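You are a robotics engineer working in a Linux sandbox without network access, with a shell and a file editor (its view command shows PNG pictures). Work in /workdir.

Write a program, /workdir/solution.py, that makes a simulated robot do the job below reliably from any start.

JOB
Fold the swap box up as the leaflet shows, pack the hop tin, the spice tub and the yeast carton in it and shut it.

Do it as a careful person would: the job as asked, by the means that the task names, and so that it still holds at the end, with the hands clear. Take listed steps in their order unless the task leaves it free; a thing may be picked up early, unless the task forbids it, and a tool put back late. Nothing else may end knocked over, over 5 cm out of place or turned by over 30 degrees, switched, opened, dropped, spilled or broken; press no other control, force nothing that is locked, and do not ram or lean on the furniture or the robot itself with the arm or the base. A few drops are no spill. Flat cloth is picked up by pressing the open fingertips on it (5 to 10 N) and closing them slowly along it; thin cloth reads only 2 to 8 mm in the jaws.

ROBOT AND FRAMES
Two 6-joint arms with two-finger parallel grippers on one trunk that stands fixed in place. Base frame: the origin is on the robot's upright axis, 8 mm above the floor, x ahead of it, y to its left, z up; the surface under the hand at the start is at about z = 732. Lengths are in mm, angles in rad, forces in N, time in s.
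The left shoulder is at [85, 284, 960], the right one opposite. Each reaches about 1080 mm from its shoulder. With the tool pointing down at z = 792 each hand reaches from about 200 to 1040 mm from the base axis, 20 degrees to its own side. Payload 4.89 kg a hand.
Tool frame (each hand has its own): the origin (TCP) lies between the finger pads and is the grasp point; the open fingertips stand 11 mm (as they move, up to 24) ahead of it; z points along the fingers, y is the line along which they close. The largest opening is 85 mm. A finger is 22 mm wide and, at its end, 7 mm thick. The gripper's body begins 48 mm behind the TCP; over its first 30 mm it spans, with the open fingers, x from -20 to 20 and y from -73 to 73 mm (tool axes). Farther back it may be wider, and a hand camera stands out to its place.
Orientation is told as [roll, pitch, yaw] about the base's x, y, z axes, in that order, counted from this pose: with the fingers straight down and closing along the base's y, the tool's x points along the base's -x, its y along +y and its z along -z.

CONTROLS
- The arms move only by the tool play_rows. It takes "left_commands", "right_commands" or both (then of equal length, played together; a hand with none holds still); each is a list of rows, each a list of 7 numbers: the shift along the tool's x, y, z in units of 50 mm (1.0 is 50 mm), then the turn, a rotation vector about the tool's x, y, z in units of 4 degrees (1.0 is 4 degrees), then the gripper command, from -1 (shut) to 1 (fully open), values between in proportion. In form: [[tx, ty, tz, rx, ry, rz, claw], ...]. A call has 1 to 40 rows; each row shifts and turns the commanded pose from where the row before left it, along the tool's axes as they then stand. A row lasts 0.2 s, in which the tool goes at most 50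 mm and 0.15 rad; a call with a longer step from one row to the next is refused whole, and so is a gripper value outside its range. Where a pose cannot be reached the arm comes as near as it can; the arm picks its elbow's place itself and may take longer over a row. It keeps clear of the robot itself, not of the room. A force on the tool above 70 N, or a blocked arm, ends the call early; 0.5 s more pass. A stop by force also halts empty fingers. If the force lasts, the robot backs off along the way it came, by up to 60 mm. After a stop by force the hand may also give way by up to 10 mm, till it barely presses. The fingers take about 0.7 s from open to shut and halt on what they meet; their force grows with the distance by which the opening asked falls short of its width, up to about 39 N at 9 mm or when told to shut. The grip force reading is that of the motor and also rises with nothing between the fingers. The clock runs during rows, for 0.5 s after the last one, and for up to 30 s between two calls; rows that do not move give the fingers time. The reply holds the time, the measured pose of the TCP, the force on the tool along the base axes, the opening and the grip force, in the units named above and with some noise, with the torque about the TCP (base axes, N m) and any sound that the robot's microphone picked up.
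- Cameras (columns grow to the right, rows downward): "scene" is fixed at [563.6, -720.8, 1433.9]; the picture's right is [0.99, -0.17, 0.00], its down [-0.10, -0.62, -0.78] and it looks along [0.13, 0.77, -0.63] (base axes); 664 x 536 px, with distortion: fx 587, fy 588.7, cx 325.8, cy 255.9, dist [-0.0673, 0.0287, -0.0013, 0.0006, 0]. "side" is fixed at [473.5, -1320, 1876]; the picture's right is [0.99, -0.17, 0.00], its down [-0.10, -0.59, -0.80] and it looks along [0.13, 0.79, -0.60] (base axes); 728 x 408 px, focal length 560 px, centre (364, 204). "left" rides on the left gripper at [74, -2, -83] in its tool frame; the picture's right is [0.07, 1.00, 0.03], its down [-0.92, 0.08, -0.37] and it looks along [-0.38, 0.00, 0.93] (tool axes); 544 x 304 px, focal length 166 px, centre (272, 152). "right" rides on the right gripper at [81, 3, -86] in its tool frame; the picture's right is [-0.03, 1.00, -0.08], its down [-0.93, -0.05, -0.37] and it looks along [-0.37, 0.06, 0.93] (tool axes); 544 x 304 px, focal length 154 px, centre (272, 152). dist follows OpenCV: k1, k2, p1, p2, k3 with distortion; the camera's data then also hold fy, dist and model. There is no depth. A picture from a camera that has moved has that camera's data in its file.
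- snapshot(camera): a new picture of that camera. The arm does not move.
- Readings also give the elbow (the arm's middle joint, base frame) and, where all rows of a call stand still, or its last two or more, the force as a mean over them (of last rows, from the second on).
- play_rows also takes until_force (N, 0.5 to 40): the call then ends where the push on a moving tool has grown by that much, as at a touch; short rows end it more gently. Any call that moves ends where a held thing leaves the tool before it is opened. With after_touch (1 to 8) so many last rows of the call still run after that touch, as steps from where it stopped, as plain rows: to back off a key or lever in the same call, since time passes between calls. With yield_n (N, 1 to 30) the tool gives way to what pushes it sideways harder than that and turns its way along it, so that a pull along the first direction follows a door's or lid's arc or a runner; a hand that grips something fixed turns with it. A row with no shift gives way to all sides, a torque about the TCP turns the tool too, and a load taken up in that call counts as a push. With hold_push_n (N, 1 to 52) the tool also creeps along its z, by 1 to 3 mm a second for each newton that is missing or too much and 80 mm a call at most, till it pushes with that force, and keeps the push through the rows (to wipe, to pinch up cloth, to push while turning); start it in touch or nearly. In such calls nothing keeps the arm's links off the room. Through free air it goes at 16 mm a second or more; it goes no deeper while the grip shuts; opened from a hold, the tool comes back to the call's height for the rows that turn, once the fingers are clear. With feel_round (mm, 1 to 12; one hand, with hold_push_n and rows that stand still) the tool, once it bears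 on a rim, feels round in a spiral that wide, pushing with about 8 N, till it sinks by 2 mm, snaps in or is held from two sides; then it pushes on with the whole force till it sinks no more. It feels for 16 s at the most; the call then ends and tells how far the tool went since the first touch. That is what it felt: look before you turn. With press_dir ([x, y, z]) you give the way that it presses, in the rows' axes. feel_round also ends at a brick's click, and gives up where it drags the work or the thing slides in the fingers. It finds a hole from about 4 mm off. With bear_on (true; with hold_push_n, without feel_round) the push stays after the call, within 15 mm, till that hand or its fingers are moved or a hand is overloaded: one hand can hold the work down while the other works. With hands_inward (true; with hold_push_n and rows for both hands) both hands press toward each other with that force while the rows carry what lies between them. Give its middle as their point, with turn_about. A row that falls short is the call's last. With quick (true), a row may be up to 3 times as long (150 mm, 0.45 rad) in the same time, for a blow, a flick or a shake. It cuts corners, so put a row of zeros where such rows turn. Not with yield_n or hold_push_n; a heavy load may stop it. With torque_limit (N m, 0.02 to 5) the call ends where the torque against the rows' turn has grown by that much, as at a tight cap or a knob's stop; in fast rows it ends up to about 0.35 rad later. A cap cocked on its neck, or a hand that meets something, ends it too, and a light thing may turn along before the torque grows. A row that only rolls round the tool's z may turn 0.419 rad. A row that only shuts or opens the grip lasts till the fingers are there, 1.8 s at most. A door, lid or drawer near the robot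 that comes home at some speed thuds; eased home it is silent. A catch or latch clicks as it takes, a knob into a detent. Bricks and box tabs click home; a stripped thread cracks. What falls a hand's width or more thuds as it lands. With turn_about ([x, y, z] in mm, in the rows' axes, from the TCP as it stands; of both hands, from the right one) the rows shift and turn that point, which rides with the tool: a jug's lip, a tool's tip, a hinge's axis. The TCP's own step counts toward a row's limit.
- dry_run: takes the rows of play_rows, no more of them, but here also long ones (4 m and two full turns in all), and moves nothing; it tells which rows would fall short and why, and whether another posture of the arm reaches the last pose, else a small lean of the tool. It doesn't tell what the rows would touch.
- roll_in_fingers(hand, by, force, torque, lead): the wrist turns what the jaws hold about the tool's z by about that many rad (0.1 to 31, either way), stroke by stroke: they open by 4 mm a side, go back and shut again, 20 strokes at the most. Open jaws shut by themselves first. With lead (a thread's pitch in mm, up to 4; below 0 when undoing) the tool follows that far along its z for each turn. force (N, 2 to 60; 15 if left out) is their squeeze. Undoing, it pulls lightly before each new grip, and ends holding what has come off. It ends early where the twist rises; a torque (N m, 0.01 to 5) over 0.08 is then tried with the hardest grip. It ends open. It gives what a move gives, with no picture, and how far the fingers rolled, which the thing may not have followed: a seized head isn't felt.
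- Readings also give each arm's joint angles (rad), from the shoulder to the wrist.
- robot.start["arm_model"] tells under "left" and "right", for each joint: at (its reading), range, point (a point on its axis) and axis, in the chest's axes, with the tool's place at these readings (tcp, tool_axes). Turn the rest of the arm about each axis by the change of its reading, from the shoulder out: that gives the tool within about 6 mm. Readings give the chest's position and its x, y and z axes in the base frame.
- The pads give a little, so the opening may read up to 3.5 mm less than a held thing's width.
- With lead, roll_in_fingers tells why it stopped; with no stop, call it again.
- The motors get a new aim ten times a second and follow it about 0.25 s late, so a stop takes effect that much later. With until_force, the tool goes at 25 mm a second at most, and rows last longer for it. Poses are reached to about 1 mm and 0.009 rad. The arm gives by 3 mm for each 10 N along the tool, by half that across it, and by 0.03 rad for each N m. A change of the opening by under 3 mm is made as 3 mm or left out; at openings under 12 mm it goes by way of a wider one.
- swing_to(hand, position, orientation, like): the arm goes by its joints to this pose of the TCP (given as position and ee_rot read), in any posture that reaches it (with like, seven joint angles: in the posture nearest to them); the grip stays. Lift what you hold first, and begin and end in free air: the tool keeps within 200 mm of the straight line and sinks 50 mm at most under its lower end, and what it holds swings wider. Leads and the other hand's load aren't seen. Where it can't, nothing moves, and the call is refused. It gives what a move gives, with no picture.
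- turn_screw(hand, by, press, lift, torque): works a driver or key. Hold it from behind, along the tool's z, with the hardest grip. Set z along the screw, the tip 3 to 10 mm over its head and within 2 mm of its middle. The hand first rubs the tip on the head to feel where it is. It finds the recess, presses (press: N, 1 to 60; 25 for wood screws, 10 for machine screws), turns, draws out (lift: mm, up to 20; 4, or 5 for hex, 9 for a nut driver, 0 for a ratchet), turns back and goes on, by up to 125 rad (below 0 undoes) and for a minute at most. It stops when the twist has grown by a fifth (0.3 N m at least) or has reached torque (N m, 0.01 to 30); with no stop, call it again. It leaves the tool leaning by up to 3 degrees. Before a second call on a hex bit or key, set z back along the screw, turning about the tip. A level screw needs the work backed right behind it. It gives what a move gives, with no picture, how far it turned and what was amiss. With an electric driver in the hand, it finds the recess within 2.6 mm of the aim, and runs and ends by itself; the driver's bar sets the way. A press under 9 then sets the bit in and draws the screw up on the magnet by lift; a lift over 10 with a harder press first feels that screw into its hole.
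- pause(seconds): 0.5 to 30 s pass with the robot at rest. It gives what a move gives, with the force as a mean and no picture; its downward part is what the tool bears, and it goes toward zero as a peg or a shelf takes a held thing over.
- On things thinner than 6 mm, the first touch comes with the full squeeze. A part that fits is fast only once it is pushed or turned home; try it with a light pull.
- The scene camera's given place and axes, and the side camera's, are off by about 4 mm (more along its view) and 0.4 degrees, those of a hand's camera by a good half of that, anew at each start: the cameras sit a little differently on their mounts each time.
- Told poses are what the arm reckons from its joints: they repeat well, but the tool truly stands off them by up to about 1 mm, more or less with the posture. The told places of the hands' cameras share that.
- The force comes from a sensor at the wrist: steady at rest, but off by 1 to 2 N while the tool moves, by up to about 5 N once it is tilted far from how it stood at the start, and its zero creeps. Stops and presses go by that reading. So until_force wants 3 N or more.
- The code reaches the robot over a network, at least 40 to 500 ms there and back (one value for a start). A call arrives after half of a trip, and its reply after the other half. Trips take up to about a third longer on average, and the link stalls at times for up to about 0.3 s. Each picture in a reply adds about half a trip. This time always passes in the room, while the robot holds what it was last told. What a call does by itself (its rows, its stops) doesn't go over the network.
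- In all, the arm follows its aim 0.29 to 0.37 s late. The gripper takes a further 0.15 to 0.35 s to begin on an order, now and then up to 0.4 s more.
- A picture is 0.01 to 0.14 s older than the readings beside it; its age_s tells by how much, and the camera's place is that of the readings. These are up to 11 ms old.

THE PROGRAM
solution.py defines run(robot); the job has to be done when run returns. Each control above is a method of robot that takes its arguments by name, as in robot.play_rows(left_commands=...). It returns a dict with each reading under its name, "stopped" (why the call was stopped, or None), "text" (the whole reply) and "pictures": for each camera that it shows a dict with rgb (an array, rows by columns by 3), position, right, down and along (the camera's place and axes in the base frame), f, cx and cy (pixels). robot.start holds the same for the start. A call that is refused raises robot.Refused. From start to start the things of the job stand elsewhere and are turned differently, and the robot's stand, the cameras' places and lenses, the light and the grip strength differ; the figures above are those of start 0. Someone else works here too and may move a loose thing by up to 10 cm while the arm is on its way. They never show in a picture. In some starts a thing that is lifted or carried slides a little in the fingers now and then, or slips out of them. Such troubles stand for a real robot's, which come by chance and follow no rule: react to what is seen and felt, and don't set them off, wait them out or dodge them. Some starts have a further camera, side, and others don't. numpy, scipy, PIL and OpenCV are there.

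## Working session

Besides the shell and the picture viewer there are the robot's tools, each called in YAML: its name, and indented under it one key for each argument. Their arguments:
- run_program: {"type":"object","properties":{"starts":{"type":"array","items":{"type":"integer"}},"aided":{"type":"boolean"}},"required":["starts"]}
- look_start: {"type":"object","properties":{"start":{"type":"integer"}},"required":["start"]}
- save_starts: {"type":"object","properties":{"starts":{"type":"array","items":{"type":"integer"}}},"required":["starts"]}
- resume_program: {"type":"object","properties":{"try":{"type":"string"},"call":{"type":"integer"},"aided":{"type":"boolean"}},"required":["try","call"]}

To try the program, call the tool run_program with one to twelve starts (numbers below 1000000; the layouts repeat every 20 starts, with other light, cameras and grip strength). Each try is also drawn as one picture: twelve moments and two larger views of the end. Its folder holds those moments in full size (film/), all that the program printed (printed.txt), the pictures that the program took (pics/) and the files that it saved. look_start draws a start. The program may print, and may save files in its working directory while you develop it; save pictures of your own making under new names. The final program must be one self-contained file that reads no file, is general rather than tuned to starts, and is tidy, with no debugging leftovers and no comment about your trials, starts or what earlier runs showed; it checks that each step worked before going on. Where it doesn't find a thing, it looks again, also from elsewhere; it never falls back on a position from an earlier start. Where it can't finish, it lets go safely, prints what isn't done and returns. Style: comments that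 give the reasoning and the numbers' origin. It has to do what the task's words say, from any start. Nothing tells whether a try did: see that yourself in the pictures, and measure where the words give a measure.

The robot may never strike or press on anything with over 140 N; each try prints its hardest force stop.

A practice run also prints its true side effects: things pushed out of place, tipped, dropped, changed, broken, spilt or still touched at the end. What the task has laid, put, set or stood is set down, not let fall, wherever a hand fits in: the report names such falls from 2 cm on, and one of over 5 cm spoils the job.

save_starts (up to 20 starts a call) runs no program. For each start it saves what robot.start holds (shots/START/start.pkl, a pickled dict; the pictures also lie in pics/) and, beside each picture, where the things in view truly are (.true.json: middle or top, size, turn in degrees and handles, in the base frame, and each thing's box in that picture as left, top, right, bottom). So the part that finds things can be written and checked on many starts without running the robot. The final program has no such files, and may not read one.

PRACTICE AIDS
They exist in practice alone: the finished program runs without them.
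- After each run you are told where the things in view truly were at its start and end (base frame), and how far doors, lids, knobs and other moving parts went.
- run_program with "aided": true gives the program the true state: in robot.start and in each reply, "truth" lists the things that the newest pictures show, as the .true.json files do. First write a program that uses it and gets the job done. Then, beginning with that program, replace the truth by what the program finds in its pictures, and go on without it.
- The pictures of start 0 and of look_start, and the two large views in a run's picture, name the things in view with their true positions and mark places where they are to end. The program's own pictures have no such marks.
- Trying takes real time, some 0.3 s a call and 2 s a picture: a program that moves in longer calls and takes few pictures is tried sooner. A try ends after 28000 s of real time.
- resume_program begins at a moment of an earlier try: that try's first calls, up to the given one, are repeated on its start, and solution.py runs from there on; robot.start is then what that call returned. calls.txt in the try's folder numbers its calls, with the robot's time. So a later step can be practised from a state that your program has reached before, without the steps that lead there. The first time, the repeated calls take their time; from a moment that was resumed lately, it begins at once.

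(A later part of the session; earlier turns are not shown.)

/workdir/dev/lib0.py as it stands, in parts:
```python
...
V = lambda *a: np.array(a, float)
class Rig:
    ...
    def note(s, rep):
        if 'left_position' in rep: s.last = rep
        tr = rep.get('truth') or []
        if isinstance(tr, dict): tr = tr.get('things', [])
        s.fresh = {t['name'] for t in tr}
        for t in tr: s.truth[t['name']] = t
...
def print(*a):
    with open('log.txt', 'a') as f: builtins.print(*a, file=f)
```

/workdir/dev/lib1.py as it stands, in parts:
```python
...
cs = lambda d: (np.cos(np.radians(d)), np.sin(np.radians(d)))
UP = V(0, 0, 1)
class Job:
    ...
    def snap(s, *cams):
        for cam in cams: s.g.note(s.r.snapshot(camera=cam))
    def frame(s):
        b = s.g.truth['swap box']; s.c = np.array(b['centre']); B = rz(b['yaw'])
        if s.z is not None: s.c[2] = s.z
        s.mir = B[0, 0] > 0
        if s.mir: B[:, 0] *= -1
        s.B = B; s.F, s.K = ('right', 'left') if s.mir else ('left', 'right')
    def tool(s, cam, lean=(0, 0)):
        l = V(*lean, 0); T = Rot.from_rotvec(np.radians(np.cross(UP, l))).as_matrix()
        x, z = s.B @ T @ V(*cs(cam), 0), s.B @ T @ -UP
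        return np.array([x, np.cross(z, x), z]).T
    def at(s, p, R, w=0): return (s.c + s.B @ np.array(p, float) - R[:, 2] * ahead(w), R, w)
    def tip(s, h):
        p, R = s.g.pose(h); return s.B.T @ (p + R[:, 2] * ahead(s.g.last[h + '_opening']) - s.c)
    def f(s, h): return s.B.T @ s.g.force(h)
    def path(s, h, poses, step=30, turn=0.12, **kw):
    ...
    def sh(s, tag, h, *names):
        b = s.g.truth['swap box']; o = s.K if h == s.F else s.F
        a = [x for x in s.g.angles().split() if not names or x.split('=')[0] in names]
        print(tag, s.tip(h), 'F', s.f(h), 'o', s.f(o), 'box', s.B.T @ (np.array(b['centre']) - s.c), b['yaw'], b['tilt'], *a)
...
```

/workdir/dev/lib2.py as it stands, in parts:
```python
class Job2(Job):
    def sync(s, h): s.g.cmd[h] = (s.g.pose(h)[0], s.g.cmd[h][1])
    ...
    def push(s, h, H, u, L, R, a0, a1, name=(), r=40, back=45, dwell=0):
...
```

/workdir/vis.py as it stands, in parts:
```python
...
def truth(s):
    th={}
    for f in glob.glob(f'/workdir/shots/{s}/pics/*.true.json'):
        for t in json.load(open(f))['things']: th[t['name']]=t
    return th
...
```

```bash
cd /workdir; d=$(ls -d runs/*|tail -1); echo $d; cat $d/log.txt; cat $d/printed.txt | tail -5
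```

```text
runs/023_start23
hold [ -0.4 -40.1   1.5] F [1.1 0.7 0.5] o [1.1 0.6 0.1] box [0. 0. 0.] -160.0 0
z 750.9833165116939
unhold err [-0.1  0.2 -1.3] [ 1.2  2.6 -0.1]
hold [-1.4 14.7  3.3] F [ 8.  -0.3 26.4] o [-0.1  0.4 -0.5] box [0. 0. 0.] -160.0 0
brace [-1.3 14.8  3.4] F [-9.5 -1.9 30.4] o [-0.2  0.4 -0.7] box [0. 0. 0.] -160.0 0
brace [-1.3 14.8  3.3] F [-0.6 -0.1 31.5] o [-0.2  0.5 -0.4] box [0. 0. 0.] -160.0 0
edge [150.6  -5.5  -1.6] F [13.9  0.1  1.6] o [-1.5  0.  30.7] box [0. 0. 0.] -160.0 0 rs=-0
lift [139.6  -5.3  20.4] F [ 1.4  0.8 -1. ] o [-1.8 -0.2 31.3] box [0. 0. 0.] -160.0 0 rs=0
off [155.4  -5.5   0.1] F [0.6 0.1 0.6] o [-1.5 -0.1 31.2] box [0. 0. 0.] -160.0 0 rs=0
push140 [ 67.7 -20.1  27.1] F [ 0.5  0.9 -0.4] o [-1.4 -0.6 31.7] box [0. 0. 0.] -160.0 0 rfe=-0 rs=0
off [135.1 -20.2  80.6] F [ 0.3  0.8 -0.5] o [-2.1  0.2 30.6] box [0. 0. 0.] -160.0 0 rfe=-0 rs=0
push140 [ 67.2 -20.8  27.5] F [1.8 0.5 0.6] o [-1.5  0.  31.9] box [0. 0. 0.] -160.0 0 rfe=-0 rs=0
dwell [ 67.2 -20.7  27.6] F [1.7 0.6 0.6] o [-1.2  0.1 31.4] box [0. 0. 0.] -160.0 0 rfe=-0 rs=0
off [127.4 -20.9  80.7] F [0.7 0.8 0. ] o [-1.2  0.1 31.7] box [0. 0. 0.] -160.0 0 rfe=-0 rs=0
push140 [ 67.6 -21.1  27.9] F [0.8 0.2 0.4] o [-1.2 -0.4 31.4] box [0. 0. 0.] -160.0 0 rfe=-0 rs=0
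dwell [ 66.9 -20.5  28.3] F [0.6 0.4 0.6] o [-0.9  0.2 31.6] box [0. 0. 0.] -160.0 0 rfe=-0 rs=0
off [127.6 -20.8  81.3] F [ 1.1  1.  -0.1] o [-1.2  0.7 31. ] box [0. 0. 0.] -160.0 0 rfe=-0 rs=0
push140 [ 67.1 -20.8  28.1] F [1.2 0.5 0. ] o [-0.6 -0.1 31.9] box [0. 0. 0.] -160.0 0 rfe=-0 rs=0
dwell [ 67.1 -20.8  28.2] F [1.  0.7 0.2] o [-0.6  0.3 31.6] box [0. 0. 0.] -160.0 0 rfe=-0 rs=0
off [127.4 -21.1  80.9] F [ 1.1  0.9 -0.7] o [-0.7  0.1 31.4] box [0. 0. 0.] -160.0 0 rfe=-0 rs=0
push140 [ 66.8 -20.4  28.4] F [1.3 0.8 0.5] o [-0.2  0.1 31.7] box [0. 0. 0.] -160.0 0 rfe=-0 rs=0
dwell [ 66.8 -20.3  28.5] F [1.2 0.9 0.6] o [-0.4  0.3 31.7] box [0. 0. 0.] -160.0 0 rfe=-0 rs=0
off [126.9 -20.7  82.1] F [0.6 1.2 0. ] o [-0.6  1.  31.5] box [0. 0. 0.] -160.0 0 rfe=-0 rs=0
brace [-1.2 15.   3.3] F [ 3.2  0.7 32.8] o [1.9 0.8 0. ] box [0. 0. 0.] -160.0 0
edge [-150.2   -4.8   -1.4] F [-7.9  1.5  0.3] o [ 3.6  0.4 32.8] box [0. 0. 0.] -160.0 0 ls=0 rs=0
lift [-140.4   -4.9   19.7] F [ 0.8  1.  -0.2] o [ 3.2  0.4 32.5] box [0. 0. 0.] -160.0 0 ls=0 rs=0
off [-156.3   -4.7    0.1] F [0.7 0.7 0.5] o [ 3.4  0.6 33.1] box [0. 0. 0.] -160.0 0 ls=0 rs=0
push140 [-67.9 -19.2  26.4] F [0.3 0.8 0.5] o [ 2.9  0.2 32.3] box [0. 0. 0.] -160.0 0 lfe=-0 ls=0 rs=0
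dwell [-68.1 -19.3  26.3] F [0.2 0.6 0.3] o [ 3.   0.3 32.6] box [0. 0. 0.] -160.0 0 lfe=-0 ls=0 rs=0
off [-135.5  -19.6   79.1] F [1.1 1.1 0. ] o [ 2.9  0.3 32.9] box [0. 0. 0.] -160.0 0 lfe=-0 ls=0 rs=0
ear165 [-62.1 -40.6  16.4] F [1.2 0.3 0.5] o [ 3.3  0.2 33.1] box [0. 0. 0.] -160.0 0 lfe=-0 ls=0
off [ -64.7 -116.7   76.5] F [0.5 0.9 0. ] o [ 2.9  0.7 32.5] box [0. 0. 0.] -160.0 0 lfe=-0 ls=0
ear165 [ 61.2 -40.9  16.2] F [ 0.2 -0.2  0.7] o [ 2.7  0.5 32.3] box [0. 0. 0.] -160.0 0 rfe=-0 rs=0
off [  64.  -116.4   76.3] F [ 1.1  0.1 -0.1] o [ 2.5  0.6 32.3] box [0. 0. 0.] -160.0 0 rfe=-0 rs=0
```

```bash
cd /workdir; sed -n 1,16p runs/023_start23/calls.txt | tr '\n' ';'
cat > dev/e16.py <<'EOF'
def run(robot):
    j = Job2(robot, z=750.8); g = j.g; F, K = j.F, j.K
    j.snap(F); j.frame(); L = 53
    def trial(pre, n, cam=0, lean=0, top=12, dz=-2.5):
        R = j.tool(cam, (lean, 0)); half = 11 if cam == 0 else 5.7
        P = lambda d, z: j.at((86.5 + d + half, -5 if cam == 0 else -15, z + half * abs(cs(lean)[1])), R)
        def st():
            t = j.tip(F); f = j.f(F) - f0; a = g.truth['swap box right side']['now']; c, m = cs(a); d = V(t[0] - 86.5 - half - L * c, t[2] + half * cs(lean)[1] - L * m)
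            return '(a%.1f r%.1f t%.1f N%.1f T%.1f Y%.1f)' % (a, d @ V(c, m), d @ V(-m, c), f[0] * c + f[2] * m, f[0] * m - f[2] * c, f[1])
        j.path(F, [P(L + 5, 10), P(L + 5, 2)]); j.sync(F); f0 = j.f(F)
        j.path(F, [P(L + 5, dz), P(L - pre, dz)], step=2); out = st()
        j.path(F, [P((L - pre) * cs(a)[0], -1.5 + L * cs(a)[1]) for a in np.linspace(0, top, n + 1)[1:]], step=30); out += st()
        if g.truth['swap box right side']['now'] > 5:
            g.note(robot.pause(seconds=4)); out += st()
        j.path(F, [P(L + 5, 10)])
        print('pre', pre, 'n', n, 'cam', cam, 'lean', lean, 'dz', dz, out)
    for n in (1, 5, 20): trial(4.5, n)
    trial(3, 5); trial(6, 5); trial(4.5, 5, dz=-6); trial(4.5, 5, top=6)
    trial(4.5, 5, lean=-3); trial(4.5, 5, lean=-8); trial(4.5, 5, lean=-3, dz=-6)
    for n in (1, 5): trial(4.5, n, cam=-90)
    trial(4.5, 5, cam=-90, lean=-4); trial(4.5, 5, cam=-90, lean=4)
EOF
cat dev/lib0.py dev/lib1.py dev/lib2.py dev/e16.py > solution.py
```

```text
1 0.1 s snapshot;2 2.3 s play_rows;3 6.0 s play_rows;4 7.3 s play_rows;5 8.4 s play_rows;6 10.3 s play_rows;7 12.9 s play_rows;8 14.2 s play_rows;9 15.1 s play_rows;10 16.1 s play_rows;11 16.2 s snapshot;12 18.0 s play_rows;13 20.3 s play_rows;14 23.4 s play_rows;15 25.3 s play_rows;16 30.6 s play_rows;
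```

resume_program:
  try: "023_start23"
  call: 10
  aided: true

```text
start 23: the program ran to its end; ended at 148 s after 67 calls; force stops 0; side effects: hb swap box is still touched; picture: runs/024_start23/film.png
truly, at the start (base frame, mm): swap box middle [568.0, 27.0, 751.0], turned -160.0 degrees; hop tin middle [487.0, 363.0, 760.0], turned 44.0 degrees; swap box inside top [568.0, 25.0, 753.0], turned -160.0 degrees; spice tub middle [503.0, -379.0, 760.0], turned 165.0 degrees; yeast carton middle [632.0, 408.0, 760.0], turned -14.0 degrees; swap box right back ear middle [499.0, -113.0, 751.0], turned to 0.0 degrees (shut 90.0, open 0.0); swap box right lid wing middle [546.0, -210.0, 751.0], turned to 0.0 degrees (shut 90.0, open 0.0); swap box back wall middle [605.0, -75.0, 751.0], turned to -0.0 degrees (shut 90.0, open 0.0); swap box lid middle [641.0, -171.0, 751.0], turned to 0.0 degrees (shut 90.0, open 0.0); swap box right side middle [462.0, -12.0, 751.0], turned to -0.0 degrees (shut 90.0, open 0.0); swap box inner wall middle [510.0, 184.0, 751.0], turned to -0.0 degrees (shut 90.0, open 0.0); swap box wall top middle [520.0, 157.0, 751.0], turned to -0.0 degrees (shut 90.0, open 0.0); swap box lid flap middle [675.0, -263.0, 751.0], turned to 0.0 degrees (shut 90.0, open 0.0); swap box left back ear middle [711.0, -35.0, 751.0], turned to 0.0 degrees (shut 90.0, open 0.0); swap box left lid wing middle [738.0, -139.0, 751.0], turned to 0.0 degrees (shut 90.0, open 0.0); marmalade jar middle [679.0, 524.0, 804.0], turned -156.0 degrees
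truly, at the end (base frame, mm): swap box middle [569.0, 27.0, 751.0], turned -160.0 degrees; hop tin middle [487.0, 363.0, 760.0], turned 44.0 degrees; swap box inside top [570.0, 26.0, 753.0], turned -160.0 degrees; spice tub middle [503.0, -379.0, 760.0], turned 165.0 degrees; yeast carton middle [632.0, 408.0, 760.0], turned -14.0 degrees; swap box right side middle [463.0, -11.0, 751.0], turned to 0.0 degrees (shut 90.0, open 0.0); swap box back wall middle [606.0, -75.0, 751.0], turned to 0.0 degrees (shut 90.0, open 0.0); swap box right front ear middle [426.0, 90.0, 751.0], turned to 0.0 degrees (shut 90.0, open 0.0); swap box left side middle [676.0, 66.0, 751.0], turned to 0.0 degrees (shut 90.0, open 0.0); swap box right back ear middle [499.0, -112.0, 751.0], turned to 0.0 degrees (shut 90.0, open 0.0); swap box left back ear middle [712.0, -35.0, 751.0], turned to 0.0 degrees (shut 90.0, open 0.0); swap box front wall middle [532.0, 129.0, 751.0], turned to -0.0 degrees (shut 90.0, open 0.0); swap box wall top middle [522.0, 157.0, 751.0], turned to -0.0 degrees (shut 90.0, open 0.0); swap box left front ear middle [639.0, 167.0, 751.0], turned to -0.0 degrees (shut 90.0, open 0.0); swap box lid middle [641.0, -171.0, 751.0], turned to -0.0 degrees (shut 90.0, open 0.0); swap box inner wall middle [512.0, 185.0, 751.0], turned to 0.0 degrees (shut 90.0, open 0.0)
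truly, parts that move: swap box right back ear turns from 90 (shut) to 0 (open) degrees: 0 at the start, 0 to 0 on the way, 0 at the end; swap box right lid wing turns from 90 (shut) to 0 (open) degrees: 0 at the start, 0 to 0 on the way, 0 at the end; swap box back wall turns from 90 (shut) to 0 (open) degrees: -0 at the start, -0 to -0 on the way, 0 at the end; swap box lid turns from 90 (shut) to 0 (open) degrees: 0 at the start, 0 to 0 on the way, -0 at the end; swap box right side turns from 90 (shut) to 0 (open) degrees: -0 at the start, -0 to 11.3 on the way, 0 at the end; swap box inner wall turns from 90 (shut) to 0 (open) degrees: -0 at the start, -0 to -0 on the way, 0 at the end; swap box wall top turns from 90 (shut) to 0 (open) degrees: -0 at the start, -0 to -0 on the way, -0 at the end; swap box lid flap turns from 90 (shut) to 0 (open) degrees: 0 at the start, 0 to 0 on the way, 0 at the end
```

```bash
cd /workdir; d=$(ls -d runs/*|tail -1); echo $d; cat $d/log.txt; cat $d/printed.txt | tail -5
```

```text
runs/024_start23
pre 4.5 n 1 cam 0 lean 0 dz -2.5 (a-0.0 r0.0 t-1.5 N10.9 T-4.0 Y-1.3)(a10.4 r-0.3 t-1.5 N10.3 T4.2 Y0.6)(a10.5 r-0.6 t-1.4 N9.8 T4.3 Y-0.1)
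pre 4.5 n 5 cam 0 lean 0 dz -2.5 (a-0.0 r-0.4 t-1.5 N11.5 T-7.1 Y-2.3)(a9.8 r-1.0 t-1.4 N10.6 T3.7 Y0.3)(a9.8 r-1.1 t-1.4 N10.0 T3.5 Y0.0)
pre 4.5 n 20 cam 0 lean 0 dz -2.5 (a-0.0 r-0.8 t-1.6 N10.4 T-7.5 Y-2.3)(a10.3 r-1.0 t-1.4 N11.3 T3.8 Y0.3)(a10.4 r-1.2 t-1.5 N10.5 T3.7 Y0.1)
pre 3 n 5 cam 0 lean 0 dz -2.5 (a-0.0 r-0.9 t-1.5 N7.1 T-6.4 Y-1.9)(a0.8 r-4.4 t7.9 N1.3 T0.3 Y0.2)
pre 6 n 5 cam 0 lean 0 dz -2.5 (a0.7 r-0.8 t-2.1 N13.6 T-6.8 Y0.6)(a10.8 r-1.4 t-1.8 N11.2 T3.6 Y1.5)(a10.9 r-1.5 t-1.8 N10.6 T3.8 Y0.8)
pre 4.5 n 5 cam 0 lean 0 dz -6 (a-0.0 r-1.0 t-1.7 N11.6 T-13.8 Y-1.9)(a0.5 r-5.4 t8.6 N0.8 T0.2 Y-1.4)
pre 4.5 n 5 cam 0 lean 0 dz -2.5 (a0.5 r-1.2 t-2.0 N10.5 T-4.0 Y-1.6)(a5.4 r-1.3 t-1.8 N8.7 T2.4 Y0.1)(a5.4 r-1.3 t-1.8 N8.7 T2.4 Y0.1)
pre 4.5 n 5 cam 0 lean -3 dz -2.5 (a0.3 r-0.9 t-1.9 N11.7 T-3.6 Y-2.7)(a11.2 r-1.5 t-1.7 N9.7 T4.5 Y-0.7)(a11.3 r-1.5 t-1.7 N9.6 T4.4 Y-0.8)
pre 4.5 n 5 cam 0 lean -8 dz -2.5 (a0.0 r-1.1 t-1.5 N10.1 T-3.2 Y1.0)(a0.0 r-5.6 t10.0 N0.6 T0.0 Y-0.3)
pre 4.5 n 5 cam 0 lean -3 dz -6 (a-0.0 r-1.2 t-1.6 N9.9 T-10.2 Y-0.8)(a0.4 r-5.6 t9.8 N0.9 T0.4 Y-0.8)
pre 4.5 n 1 cam -90 lean 0 dz -2.5 (a0.3 r-1.1 t-1.9 N7.7 T-4.4 Y-1.7)(a10.6 r-2.1 t-1.6 N7.1 T2.9 Y-0.6)(a10.6 r-2.0 t-1.5 N7.1 T3.1 Y-0.7)
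pre 4.5 n 5 cam -90 lean 0 dz -2.5 (a-0.0 r-1.7 t-1.4 N10.8 T-2.1 Y-0.7)(a10.6 r-2.1 t-1.1 N9.3 T5.2 Y0.7)(a10.6 r-2.1 t-1.0 N9.1 T5.0 Y0.8)
pre 4.5 n 5 cam -90 lean -4 dz -2.5 (a-0.0 r-1.1 t-1.8 N7.7 T-5.1 Y1.1)(a9.3 r-1.9 t-1.2 N7.2 T3.4 Y0.7)(a9.3 r-1.9 t-1.2 N6.8 T3.3 Y0.4)
pre 4.5 n 5 cam -90 lean 4 dz -2.5 (a-0.0 r-4.6 t1.1 N4.5 T-5.4 Y0.4)(a0.0 r-6.1 t10.6 N1.0 T1.2 Y-0.1)
```

```bash
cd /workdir
cat >> dev/lib2.py <<'EOF'
    def brace(s, h, want):
        s.sync(h)
        for k in range(3):
            e = s.f(h) - V(*want)
            if np.linalg.norm(e) < 2.5: break
            s.path(h, [(s.g.cmd[h][0] + s.B @ (e / V(3, 3, 2.5)), s.g.cmd[h][1], s.g.grip[h])], step=6)
        s.sh('brace%d' % k, h, '-')
    def hold(s, h, xy, R, n=20, w=0, z=0):
        s.path(h, [s.at((*s.tip(h)[:2], max(s.tip(h)[2], 90)), s.g.cmd[h][1], w), s.at((*xy, z + 90), R, w), s.at((*xy, z + 12), R, w)])
        s.path(h, [s.at((*xy, z + 1.5), R, w)], step=4); s.brace(h, (0, 0, n))
EOF
python3 - <<'EOF'
s=open('dev/e16.py').read()
s=s[:s.index("    for n in (1, 5, 20)")]
s=s.replace("""        if g.truth['swap box right side']['now'] > 5:
            g.note(robot.pause(seconds=4)); out += st()
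""","").replace("top=12,","top=15,").replace("dz=-2.5","dz=-1.8")
s+="""    j.brace(K, (-10, 0, 50)); j.frame()
    for n in (1, 3, 5, 10, 2, 4, 7, 3): trial(8, n)
    trial(8, 4, dz=-4); trial(8, 4, dz=-4); trial(8, 4, lean=-3); trial(8, 4, lean=-3)
    for n in (2, 4, 6): trial(8, n, cam=-90)
    j.sh('end', K, 'rs')
"""
s=s.replace("-5 if cam == 0 else -15","10 if cam == 0 else 5")
open('dev/e17.py','w').write(s)
EOF
cat dev/lib0.py dev/lib1.py dev/lib2.py dev/e17.py > solution.py
```

```text
(no output)
```

resume_program:
  try: "023_start23"
  call: 10
  aided: true

```text
start 23: the program ran to its end; ended at 116 s after 65 calls; force stops 0; side effects: hb swap box is still touched; picture: runs/025_start23/film.png
truly, at the start (base frame, mm): swap box middle [568.0, 27.0, 751.0], turned -160.0 degrees; hop tin middle [487.0, 363.0, 760.0], turned 44.0 degrees; swap box inside top [568.0, 25.0, 753.0], turned -160.0 degrees; spice tub middle [503.0, -379.0, 760.0], turned 165.0 degrees; yeast carton middle [632.0, 408.0, 760.0], turned -14.0 degrees; swap box right back ear middle [499.0, -113.0, 751.0], turned to 0.0 degrees (shut 90.0, open 0.0); swap box right lid wing middle [546.0, -210.0, 751.0], turned to 0.0 degrees (shut 90.0, open 0.0); swap box back wall middle [605.0, -75.0, 751.0], turned to -0.0 degrees (shut 90.0, open 0.0); swap box lid middle [641.0, -171.0, 751.0], turned to 0.0 degrees (shut 90.0, open 0.0); swap box right side middle [462.0, -12.0, 751.0], turned to -0.0 degrees (shut 90.0, open 0.0); swap box inner wall middle [510.0, 184.0, 751.0], turned to -0.0 degrees (shut 90.0, open 0.0); swap box wall top middle [520.0, 157.0, 751.0], turned to -0.0 degrees (shut 90.0, open 0.0); swap box lid flap middle [675.0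, -263.0, 751.0], turned to 0.0 degrees (shut 90.0, open 0.0); swap box left back ear middle [711.0, -35.0, 751.0], turned to 0.0 degrees (shut 90.0, open 0.0); swap box left lid wing middle [738.0, -139.0, 751.0], turned to 0.0 degrees (shut 90.0, open 0.0); marmalade jar middle [679.0, 524.0, 804.0], turned -156.0 degrees
truly, at the end (base frame, mm): swap box middle [568.0, 27.0, 751.0], turned -160.0 degrees; hop tin middle [487.0, 363.0, 760.0], turned 44.0 degrees; swap box inside top [569.0, 26.0, 753.0], turned -160.0 degrees; spice tub middle [503.0, -379.0, 760.0], turned 165.0 degrees; yeast carton middle [632.0, 408.0, 760.0], turned -14.0 degrees; swap box right side middle [462.0, -11.0, 751.0], turned to 0.0 degrees (shut 90.0, open 0.0); swap box back wall middle [605.0, -75.0, 751.0], turned to 0.0 degrees (shut 90.0, open 0.0); swap box right back ear middle [498.0, -112.0, 751.0], turned to 0.0 degrees (shut 90.0, open 0.0); swap box left side middle [674.0, 66.0, 751.0], turned to 0.0 degrees (shut 90.0, open 0.0); swap box right front ear middle [425.0, 90.0, 751.0], turned to 0.0 degrees (shut 90.0, open 0.0); swap box left back ear middle [711.0, -36.0, 751.0], turned to 0.0 degrees (shut 90.0, open 0.0); swap box front wall middle [531.0, 129.0, 751.0], turned to -0.0 degrees (shut 90.0, open 0.0); swap box wall top middle [521.0, 157.0, 751.0], turned to -0.0 degrees (shut 90.0, open 0.0); swap box left front ear middle [638.0, 167.0, 751.0], turned to -0.0 degrees (shut 90.0, open 0.0); swap box lid middle [640.0, -172.0, 751.0], turned to -0.0 degrees (shut 90.0, open 0.0); swap box inner wall middle [511.0, 185.0, 751.0], turned to -0.0 degrees (shut 90.0, open 0.0)
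truly, parts that move: swap box right back ear turns from 90 (shut) to 0 (open) degrees: 0 at the start, 0 to 0 on the way, 0 at the end; swap box right lid wing turns from 90 (shut) to 0 (open) degrees: 0 at the start, 0 to 0 on the way, 0 at the end; swap box back wall turns from 90 (shut) to 0 (open) degrees: -0 at the start, -0 to -0 on the way, 0 at the end; swap box lid turns from 90 (shut) to 0 (open) degrees: 0 at the start, 0 to 0 on the way, -0 at the end; swap box right side turns from 90 (shut) to 0 (open) degrees: -0 at the start, -0 to 14.2 on the way, 0 at the end; swap box inner wall turns from 90 (shut) to 0 (open) degrees: -0 at the start, -0 to -0 on the way, -0 at the end; swap box wall top turns from 90 (shut) to 0 (open) degrees: -0 at the start, -0 to -0 on the way, -0 at the end; swap box lid flap turns from 90 (shut) to 0 (open) degrees: 0 at the start, 0 to 0 on the way, 0 at the end
```

```bash
cd /workdir; d=$(ls -d runs/*|tail -1); echo $d; cat $d/log.txt; cat $d/printed.txt | tail -5
```

```text
runs/025_start23
brace2 [-1.1 14.7  3.5] F [-8.4  1.2 49. ] o [-0.4  0.4 -0.8] box [0.  0.  0.2] -160.0 0
pre 8 n 1 cam 0 lean 0 dz -1.8 (a-0.0 r0.3 t-1.1 N22.1 T-1.6 Y1.2)(a14.2 r-0.5 t-1.1 N22.4 T5.5 Y1.5)
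pre 8 n 3 cam 0 lean 0 dz -1.8 (a-0.0 r0.2 t-1.2 N25.7 T-5.6 Y-1.7)(a12.9 r-0.4 t-1.3 N22.8 T4.9 Y-0.2)
pre 8 n 5 cam 0 lean 0 dz -1.8 (a-0.0 r-0.0 t-1.2 N22.2 T-4.7 Y0.8)(a13.2 r-0.3 t-1.3 N21.0 T4.5 Y-0.8)
pre 8 n 10 cam 0 lean 0 dz -1.8 (a-0.0 r-0.0 t-1.3 N24.9 T-5.1 Y-3.2)(a12.8 r-0.8 t-1.2 N22.3 T4.4 Y-1.9)
pre 8 n 2 cam 0 lean 0 dz -1.8 (a-0.0 r-0.3 t-1.3 N24.4 T-5.1 Y-0.0)(a13.2 r-0.8 t-1.2 N22.2 T5.3 Y-1.3)
pre 8 n 4 cam 0 lean 0 dz -1.8 (a-0.0 r-0.3 t-1.3 N22.3 T-4.6 Y1.1)(a13.7 r-0.6 t-1.3 N23.3 T5.6 Y1.4)
pre 8 n 7 cam 0 lean 0 dz -1.8 (a-0.0 r-0.2 t-1.3 N23.1 T-4.0 Y0.2)(a13.7 r-0.8 t-1.2 N20.1 T5.1 Y2.0)
pre 8 n 3 cam 0 lean 0 dz -1.8 (a-0.0 r-0.3 t-1.1 N22.0 T-3.4 Y1.0)(a13.4 r-0.7 t-1.2 N20.5 T5.9 Y2.2)
pre 8 n 4 cam 0 lean 0 dz -4 (a0.0 r-0.0 t-1.4 N23.3 T-9.0 Y-0.7)(a13.9 r-0.8 t-1.3 N19.5 T6.7 Y1.7)
pre 8 n 4 cam 0 lean 0 dz -4 (a-0.0 r-0.5 t-1.4 N23.5 T-10.1 Y-2.1)(a12.8 r-0.7 t-1.3 N20.9 T5.3 Y1.4)
pre 8 n 4 cam 0 lean -3 dz -1.8 (a-0.0 r-0.1 t-1.5 N22.3 T-5.8 Y0.8)(a12.9 r-0.7 t-1.0 N20.4 T4.5 Y1.9)
pre 8 n 4 cam 0 lean -3 dz -1.8 (a-0.0 r-0.2 t-1.2 N21.7 T-5.7 Y-0.1)(a12.9 r-0.7 t-1.3 N19.8 T4.9 Y2.6)
pre 8 n 2 cam -90 lean 0 dz -1.8 (a-0.0 r-1.8 t-1.4 N17.4 T-3.6 Y1.2)(a13.9 r-2.1 t-1.3 N17.0 T5.4 Y2.5)
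pre 8 n 4 cam -90 lean 0 dz -1.8 (a-0.0 r-1.6 t-1.4 N17.0 T-4.7 Y1.3)(a13.7 r-1.9 t-1.1 N15.9 T4.4 Y1.8)
pre 8 n 6 cam -90 lean 0 dz -1.8 (a-0.0 r-1.4 t-1.5 N17.2 T-3.7 Y1.4)(a13.2 r-2.1 t-1.1 N16.0 T3.7 Y2.1)
end [-0.8 14.5  3.6] F [-7.2  0.6 48.7] o [0.2 0.9 0.4] box [0.  0.  0.2] -160.0 0 rs=0
```

```bash
cd /workdir
cat >> dev/lib2.py <<'EOF'
    def lift(s, h, H, u, L, R, top=40, pre=7.5, name=(), half=11):
        u = V(*u, 0); H = V(*H, 0); z0 = -2.0
        P = lambda d, z: s.at(H + u * (d + half) + UP * z, R)
        s.path(h, [P(L + 5, 70), P(L + 5, 4)]); s.sync(h)
        s.path(h, [P(L + 5, z0), P(L - pre, z0)] + [P((L - pre) * cs(a)[0], -1.5 + (L - pre + 2) * cs(a)[1]) for a in np.linspace(0, top, 9)], step=5); s.sh('lift', h, *name)
        s.path(h, [P(L + 5, 20), P(L + 5, 1)], step=10)
    def ear(s, h, sx, sy, R, a1, name=(), r=42, z=18, dwell=0, a0=0):
        H = V(86.5 * sx, 78 * sy, z); A = s.B.T @ R
        def E(a, off=0):
            c, n = cs(a); d = V(-sx * n, sy * c, 0); m = V(sx * c, sy * n, 0)
            return s.at(H + d * r + m * (1.5 + off + 11 * abs(m @ A[:, 0]) + 9 * abs(m @ A[:, 1])), R)
        up = lambda P, dz: (P[0] + UP * dz, *P[1:])
        s.path(h, [up(E(a0, 15), 60), E(a0, 15)])
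        s.path(h, [E(a) for a in np.linspace(a0, a1, 18)], step=12); s.sh(f'ear{a1}', h, *name)
        if dwell: s.g.note(s.r.pause(seconds=dwell))
        s.path(h, [E(a) for a in np.linspace(a1, 50, 6)] + [up(E(50), 60)], step=20); s.sh('off', h, *name)
EOF
cat > dev/e15.py <<'EOF'
def run(robot):
    j = Job2(robot, z=750.8); g = j.g; F, K = j.F, j.K
    R = j.tool(0); RK = j.tool(0, (0, 38)); RF = j.tool(0, (0, -38))
    A = lambda n: g.truth['swap box ' + n]['now']
    j.brace(K, (-9, 0, 50)); j.snap(F); j.frame()
    j.lift(F, (86.5, 10), (1, 0), 53, R, name=['rs']); j.frame()
    j.push(F, (86.5, -20), (1, 0), 53, R, 0, 141, ['rs', 'rfe'])
    if A('right side') < 30: return
    for t in (5, 10, 30, 30): j.push(F, (86.5, -20), (1, 0), 53, R, 50, 141, ['rs', 'rfe'], dwell=t, back=50)
    j.path(F, [j.at((0, -90, 90), R)])
    j.brace(K, (9, 0, 50)); j.snap(F); j.frame()
    j.lift(F, (-86.5, 10), (-1, 0), 53, R, name=['ls', 'rs']); j.frame()
    j.push(F, (-86.5, -20), (-1, 0), 53, R, 0, 141, ['ls', 'rs', 'lfe'], dwell=30)
    if A('left side') < 30: return
    j.brace(K, (0, 0, 25))
    j.ear(F, -1, -1, R, 165, ['ls', 'lfe'], dwell=10)
    j.ear(F, 1, -1, R, 165, ['rs', 'rfe'], dwell=3)
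    j.path(F, [j.at((0, -150, 100), R)]); j.snap(F, 'scene')
EOF
cat dev/lib0.py dev/lib1.py dev/lib2.py dev/e15.py > solution.py
```

```text
(no output)
```

resume_program:
  try: "023_start23"
  call: 10
  aided: true

```text
start 23: the program ran to its end; ended at 234 s after 45 calls; force stops 0; side effects: hb swap box is still touched; picture: runs/026_start23/film.png
truly, at the start (base frame, mm): swap box middle [568.0, 27.0, 751.0], turned -160.0 degrees; hop tin middle [487.0, 363.0, 760.0], turned 44.0 degrees; swap box inside top [568.0, 25.0, 753.0], turned -160.0 degrees; spice tub middle [503.0, -379.0, 760.0], turned 165.0 degrees; yeast carton middle [632.0, 408.0, 760.0], turned -14.0 degrees; swap box right back ear middle [499.0, -113.0, 751.0], turned to 0.0 degrees (shut 90.0, open 0.0); swap box right lid wing middle [546.0, -210.0, 751.0], turned to 0.0 degrees (shut 90.0, open 0.0); swap box back wall middle [605.0, -75.0, 751.0], turned to -0.0 degrees (shut 90.0, open 0.0); swap box lid middle [641.0, -171.0, 751.0], turned to 0.0 degrees (shut 90.0, open 0.0); swap box right side middle [462.0, -12.0, 751.0], turned to -0.0 degrees (shut 90.0, open 0.0); swap box inner wall middle [510.0, 184.0, 751.0], turned to -0.0 degrees (shut 90.0, open 0.0); swap box wall top middle [520.0, 157.0, 751.0], turned to -0.0 degrees (shut 90.0, open 0.0); swap box lid flap middle [675.0, -263.0, 751.0], turned to 0.0 degrees (shut 90.0, open 0.0); swap box left back ear middle [711.0, -35.0, 751.0], turned to 0.0 degrees (shut 90.0, open 0.0); swap box left lid wing middle [738.0, -139.0, 751.0], turned to 0.0 degrees (shut 90.0, open 0.0); marmalade jar middle [679.0, 524.0, 804.0], turned -156.0 degrees
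truly, at the end (base frame, mm): swap box middle [568.0, 26.0, 751.0], turned -160.0 degrees; hop tin middle [487.0, 363.0, 760.0], turned 44.0 degrees; swap box inside top [569.0, 25.0, 753.0], turned -160.0 degrees; spice tub middle [503.0, -379.0, 760.0], turned 165.0 degrees; yeast carton middle [632.0, 408.0, 760.0], turned -14.0 degrees; swap box back wall middle [606.0, -75.0, 751.0], turned to 0.0 degrees (shut 90.0, open 0.0); swap box left side middle [655.0, 58.0, 777.0], turned to 76.3 degrees (shut 90.0, open 0.0); swap box right side middle [481.0, -6.0, 777.0], turned to 76.8 degrees (shut 90.0, open 0.0); swap box left back ear middle [693.0, -42.0, 777.0], turned to -0.9 degrees (shut 90.0, open 0.0); swap box right back ear middle [518.0, -107.0, 777.0], turned to -0.8 degrees (shut 90.0, open 0.0); swap box wall top middle [520.0, 156.0, 751.0], turned to 0.0 degrees (shut 90.0, open 0.0); swap box left front ear middle [602.0, 120.0, 784.0], turned to 94.2 degrees (shut 90.0, open 0.0); swap box inner wall middle [510.0, 184.0, 751.0], turned to -0.0 degrees (shut 90.0, open 0.0); swap box right front ear middle [481.0, 77.0, 784.0], turned to 91.4 degrees (shut 90.0, open 0.0); swap box front wall middle [531.0, 128.0, 751.0], turned to -0.0 degrees (shut 90.0, open 0.0); swap box lid middle [641.0, -172.0, 751.0], turned to -0.0 degrees (shut 90.0, open 0.0)
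truly, parts that move: swap box right back ear turns from 90 (shut) to 0 (open) degrees: 0 at the start, -7.5 to 0 on the way, -0.8 at the end; swap box right lid wing turns from 90 (shut) to 0 (open) degrees: 0 at the start, 0 to 0 on the way, 0 at the end; swap box back wall turns from 90 (shut) to 0 (open) degrees: -0 at the start, -0 to -0 on the way, 0 at the end; swap box lid turns from 90 (shut) to 0 (open) degrees: 0 at the start, 0 to 0 on the way, -0 at the end; swap box right side turns from 90 (shut) to 0 (open) degrees: -0 at the start, -0 to 138.3 on the way, 76.8 at the end; swap box inner wall turns from 90 (shut) to 0 (open) degrees: -0 at the start, -0 to -0 on the way, -0 at the end; swap box wall top turns from 90 (shut) to 0 (open) degrees: -0 at the start, -0 to -0 on the way, 0 at the end; swap box lid flap turns from 90 (shut) to 0 (open) degrees: 0 at the start, 0 to 0 on the way, 0 at the end
```

```bash
cd /workdir; d=$(ls -d runs/*|tail -1); echo $d; sed 's/ o \[.*\] -1[0-9.]* 0//' $d/log.txt; cat $d/printed.txt | tail -5
```

```text
runs/026_start23
brace2 [-1.1 14.7  3.6] F [-8.1 -1.2 49. ]
lift [139.3  10.   31.9] F [21.3 -0.8  8.9] rs=39
push141 [ 68.5 -20.3  28.8] F [ 6.3 -0.7  5.4] rfe=-4 rs=137
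off [134.7 -20.8  81. ] F [ 1.2  0.1 -0.6] rfe=-1 rs=70
push141 [ 68.5 -20.7  29. ] F [ 5.9 -1.2  4.5] rfe=-5 rs=137
dwell [ 68.3 -20.6  28.7] F [ 5.4 -0.8  4. ] rfe=-7 rs=138
off [131.1 -20.1  80.7] F [ 0.4  0.1 -0.4] rfe=-1 rs=81
push141 [ 68.2 -20.8  29. ] F [ 6.8 -1.2  4.8] rfe=-5 rs=138
dwell [ 67.9 -20.7  28.7] F [ 6.1 -0.7  4.7] rfe=-8 rs=138
off [131.  -20.3  81.7] F [ 0.4  1.1 -0.3] rfe=-1 rs=82
push141 [ 68.4 -20.6  29.2] F [6.3 0.  3.5] rfe=-5 rs=137
dwell [ 68.2 -20.7  28.9] F [5.5 0.5 3.3] rfe=-7 rs=138
off [131.2 -20.9  81.8] F [ 0.8  0.5 -0.8] rfe=-1 rs=82
push141 [ 68.2 -20.3  29.5] F [ 6.  -0.6  4.6] rfe=-5 rs=137
dwell [ 67.9 -20.2  29.3] F [ 5.4 -0.1  4. ] rfe=-7 rs=138
off [130.9 -20.2  81.8] F [ 0.6  0.1 -0.2] rfe=-1 rs=82
brace2 [ 0.3 15.2  3.5] F [10.7 -0.2 51. ]
lift [-138.5    9.4   33.2] F [-13.7  -0.6   5.9] ls=40 rs=82
push141 [-69.3 -20.3  29.4] F [-4.1 -1.5  4.9] lfe=-2 ls=136 rs=82
dwell [-69.1 -20.3  28.9] F [-3.7 -1.2  3.9] lfe=-5 ls=137 rs=82
off [-134.7  -20.8   80.3] F [ 0.5  0.2 -0.3] lfe=-1 ls=82 rs=82
brace2 [-2.1 14.7  3.5] F [ 1.6 -2.1 27.3]
ear165 [-61.7 -41.4  18.4] F [ 1.6 -0.3  0.2] lfe=158 ls=76
off [ -63.8 -117.    78.2] F [ 0.6  0.1 -0.2] lfe=94 ls=76
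ear165 [ 61.4 -41.   18.2] F [0.3 0.5 0. ] rfe=160 rs=77
off [  63.8 -116.7   77.9] F [ 0.3  1.2 -0.9] rfe=91 rs=77
```

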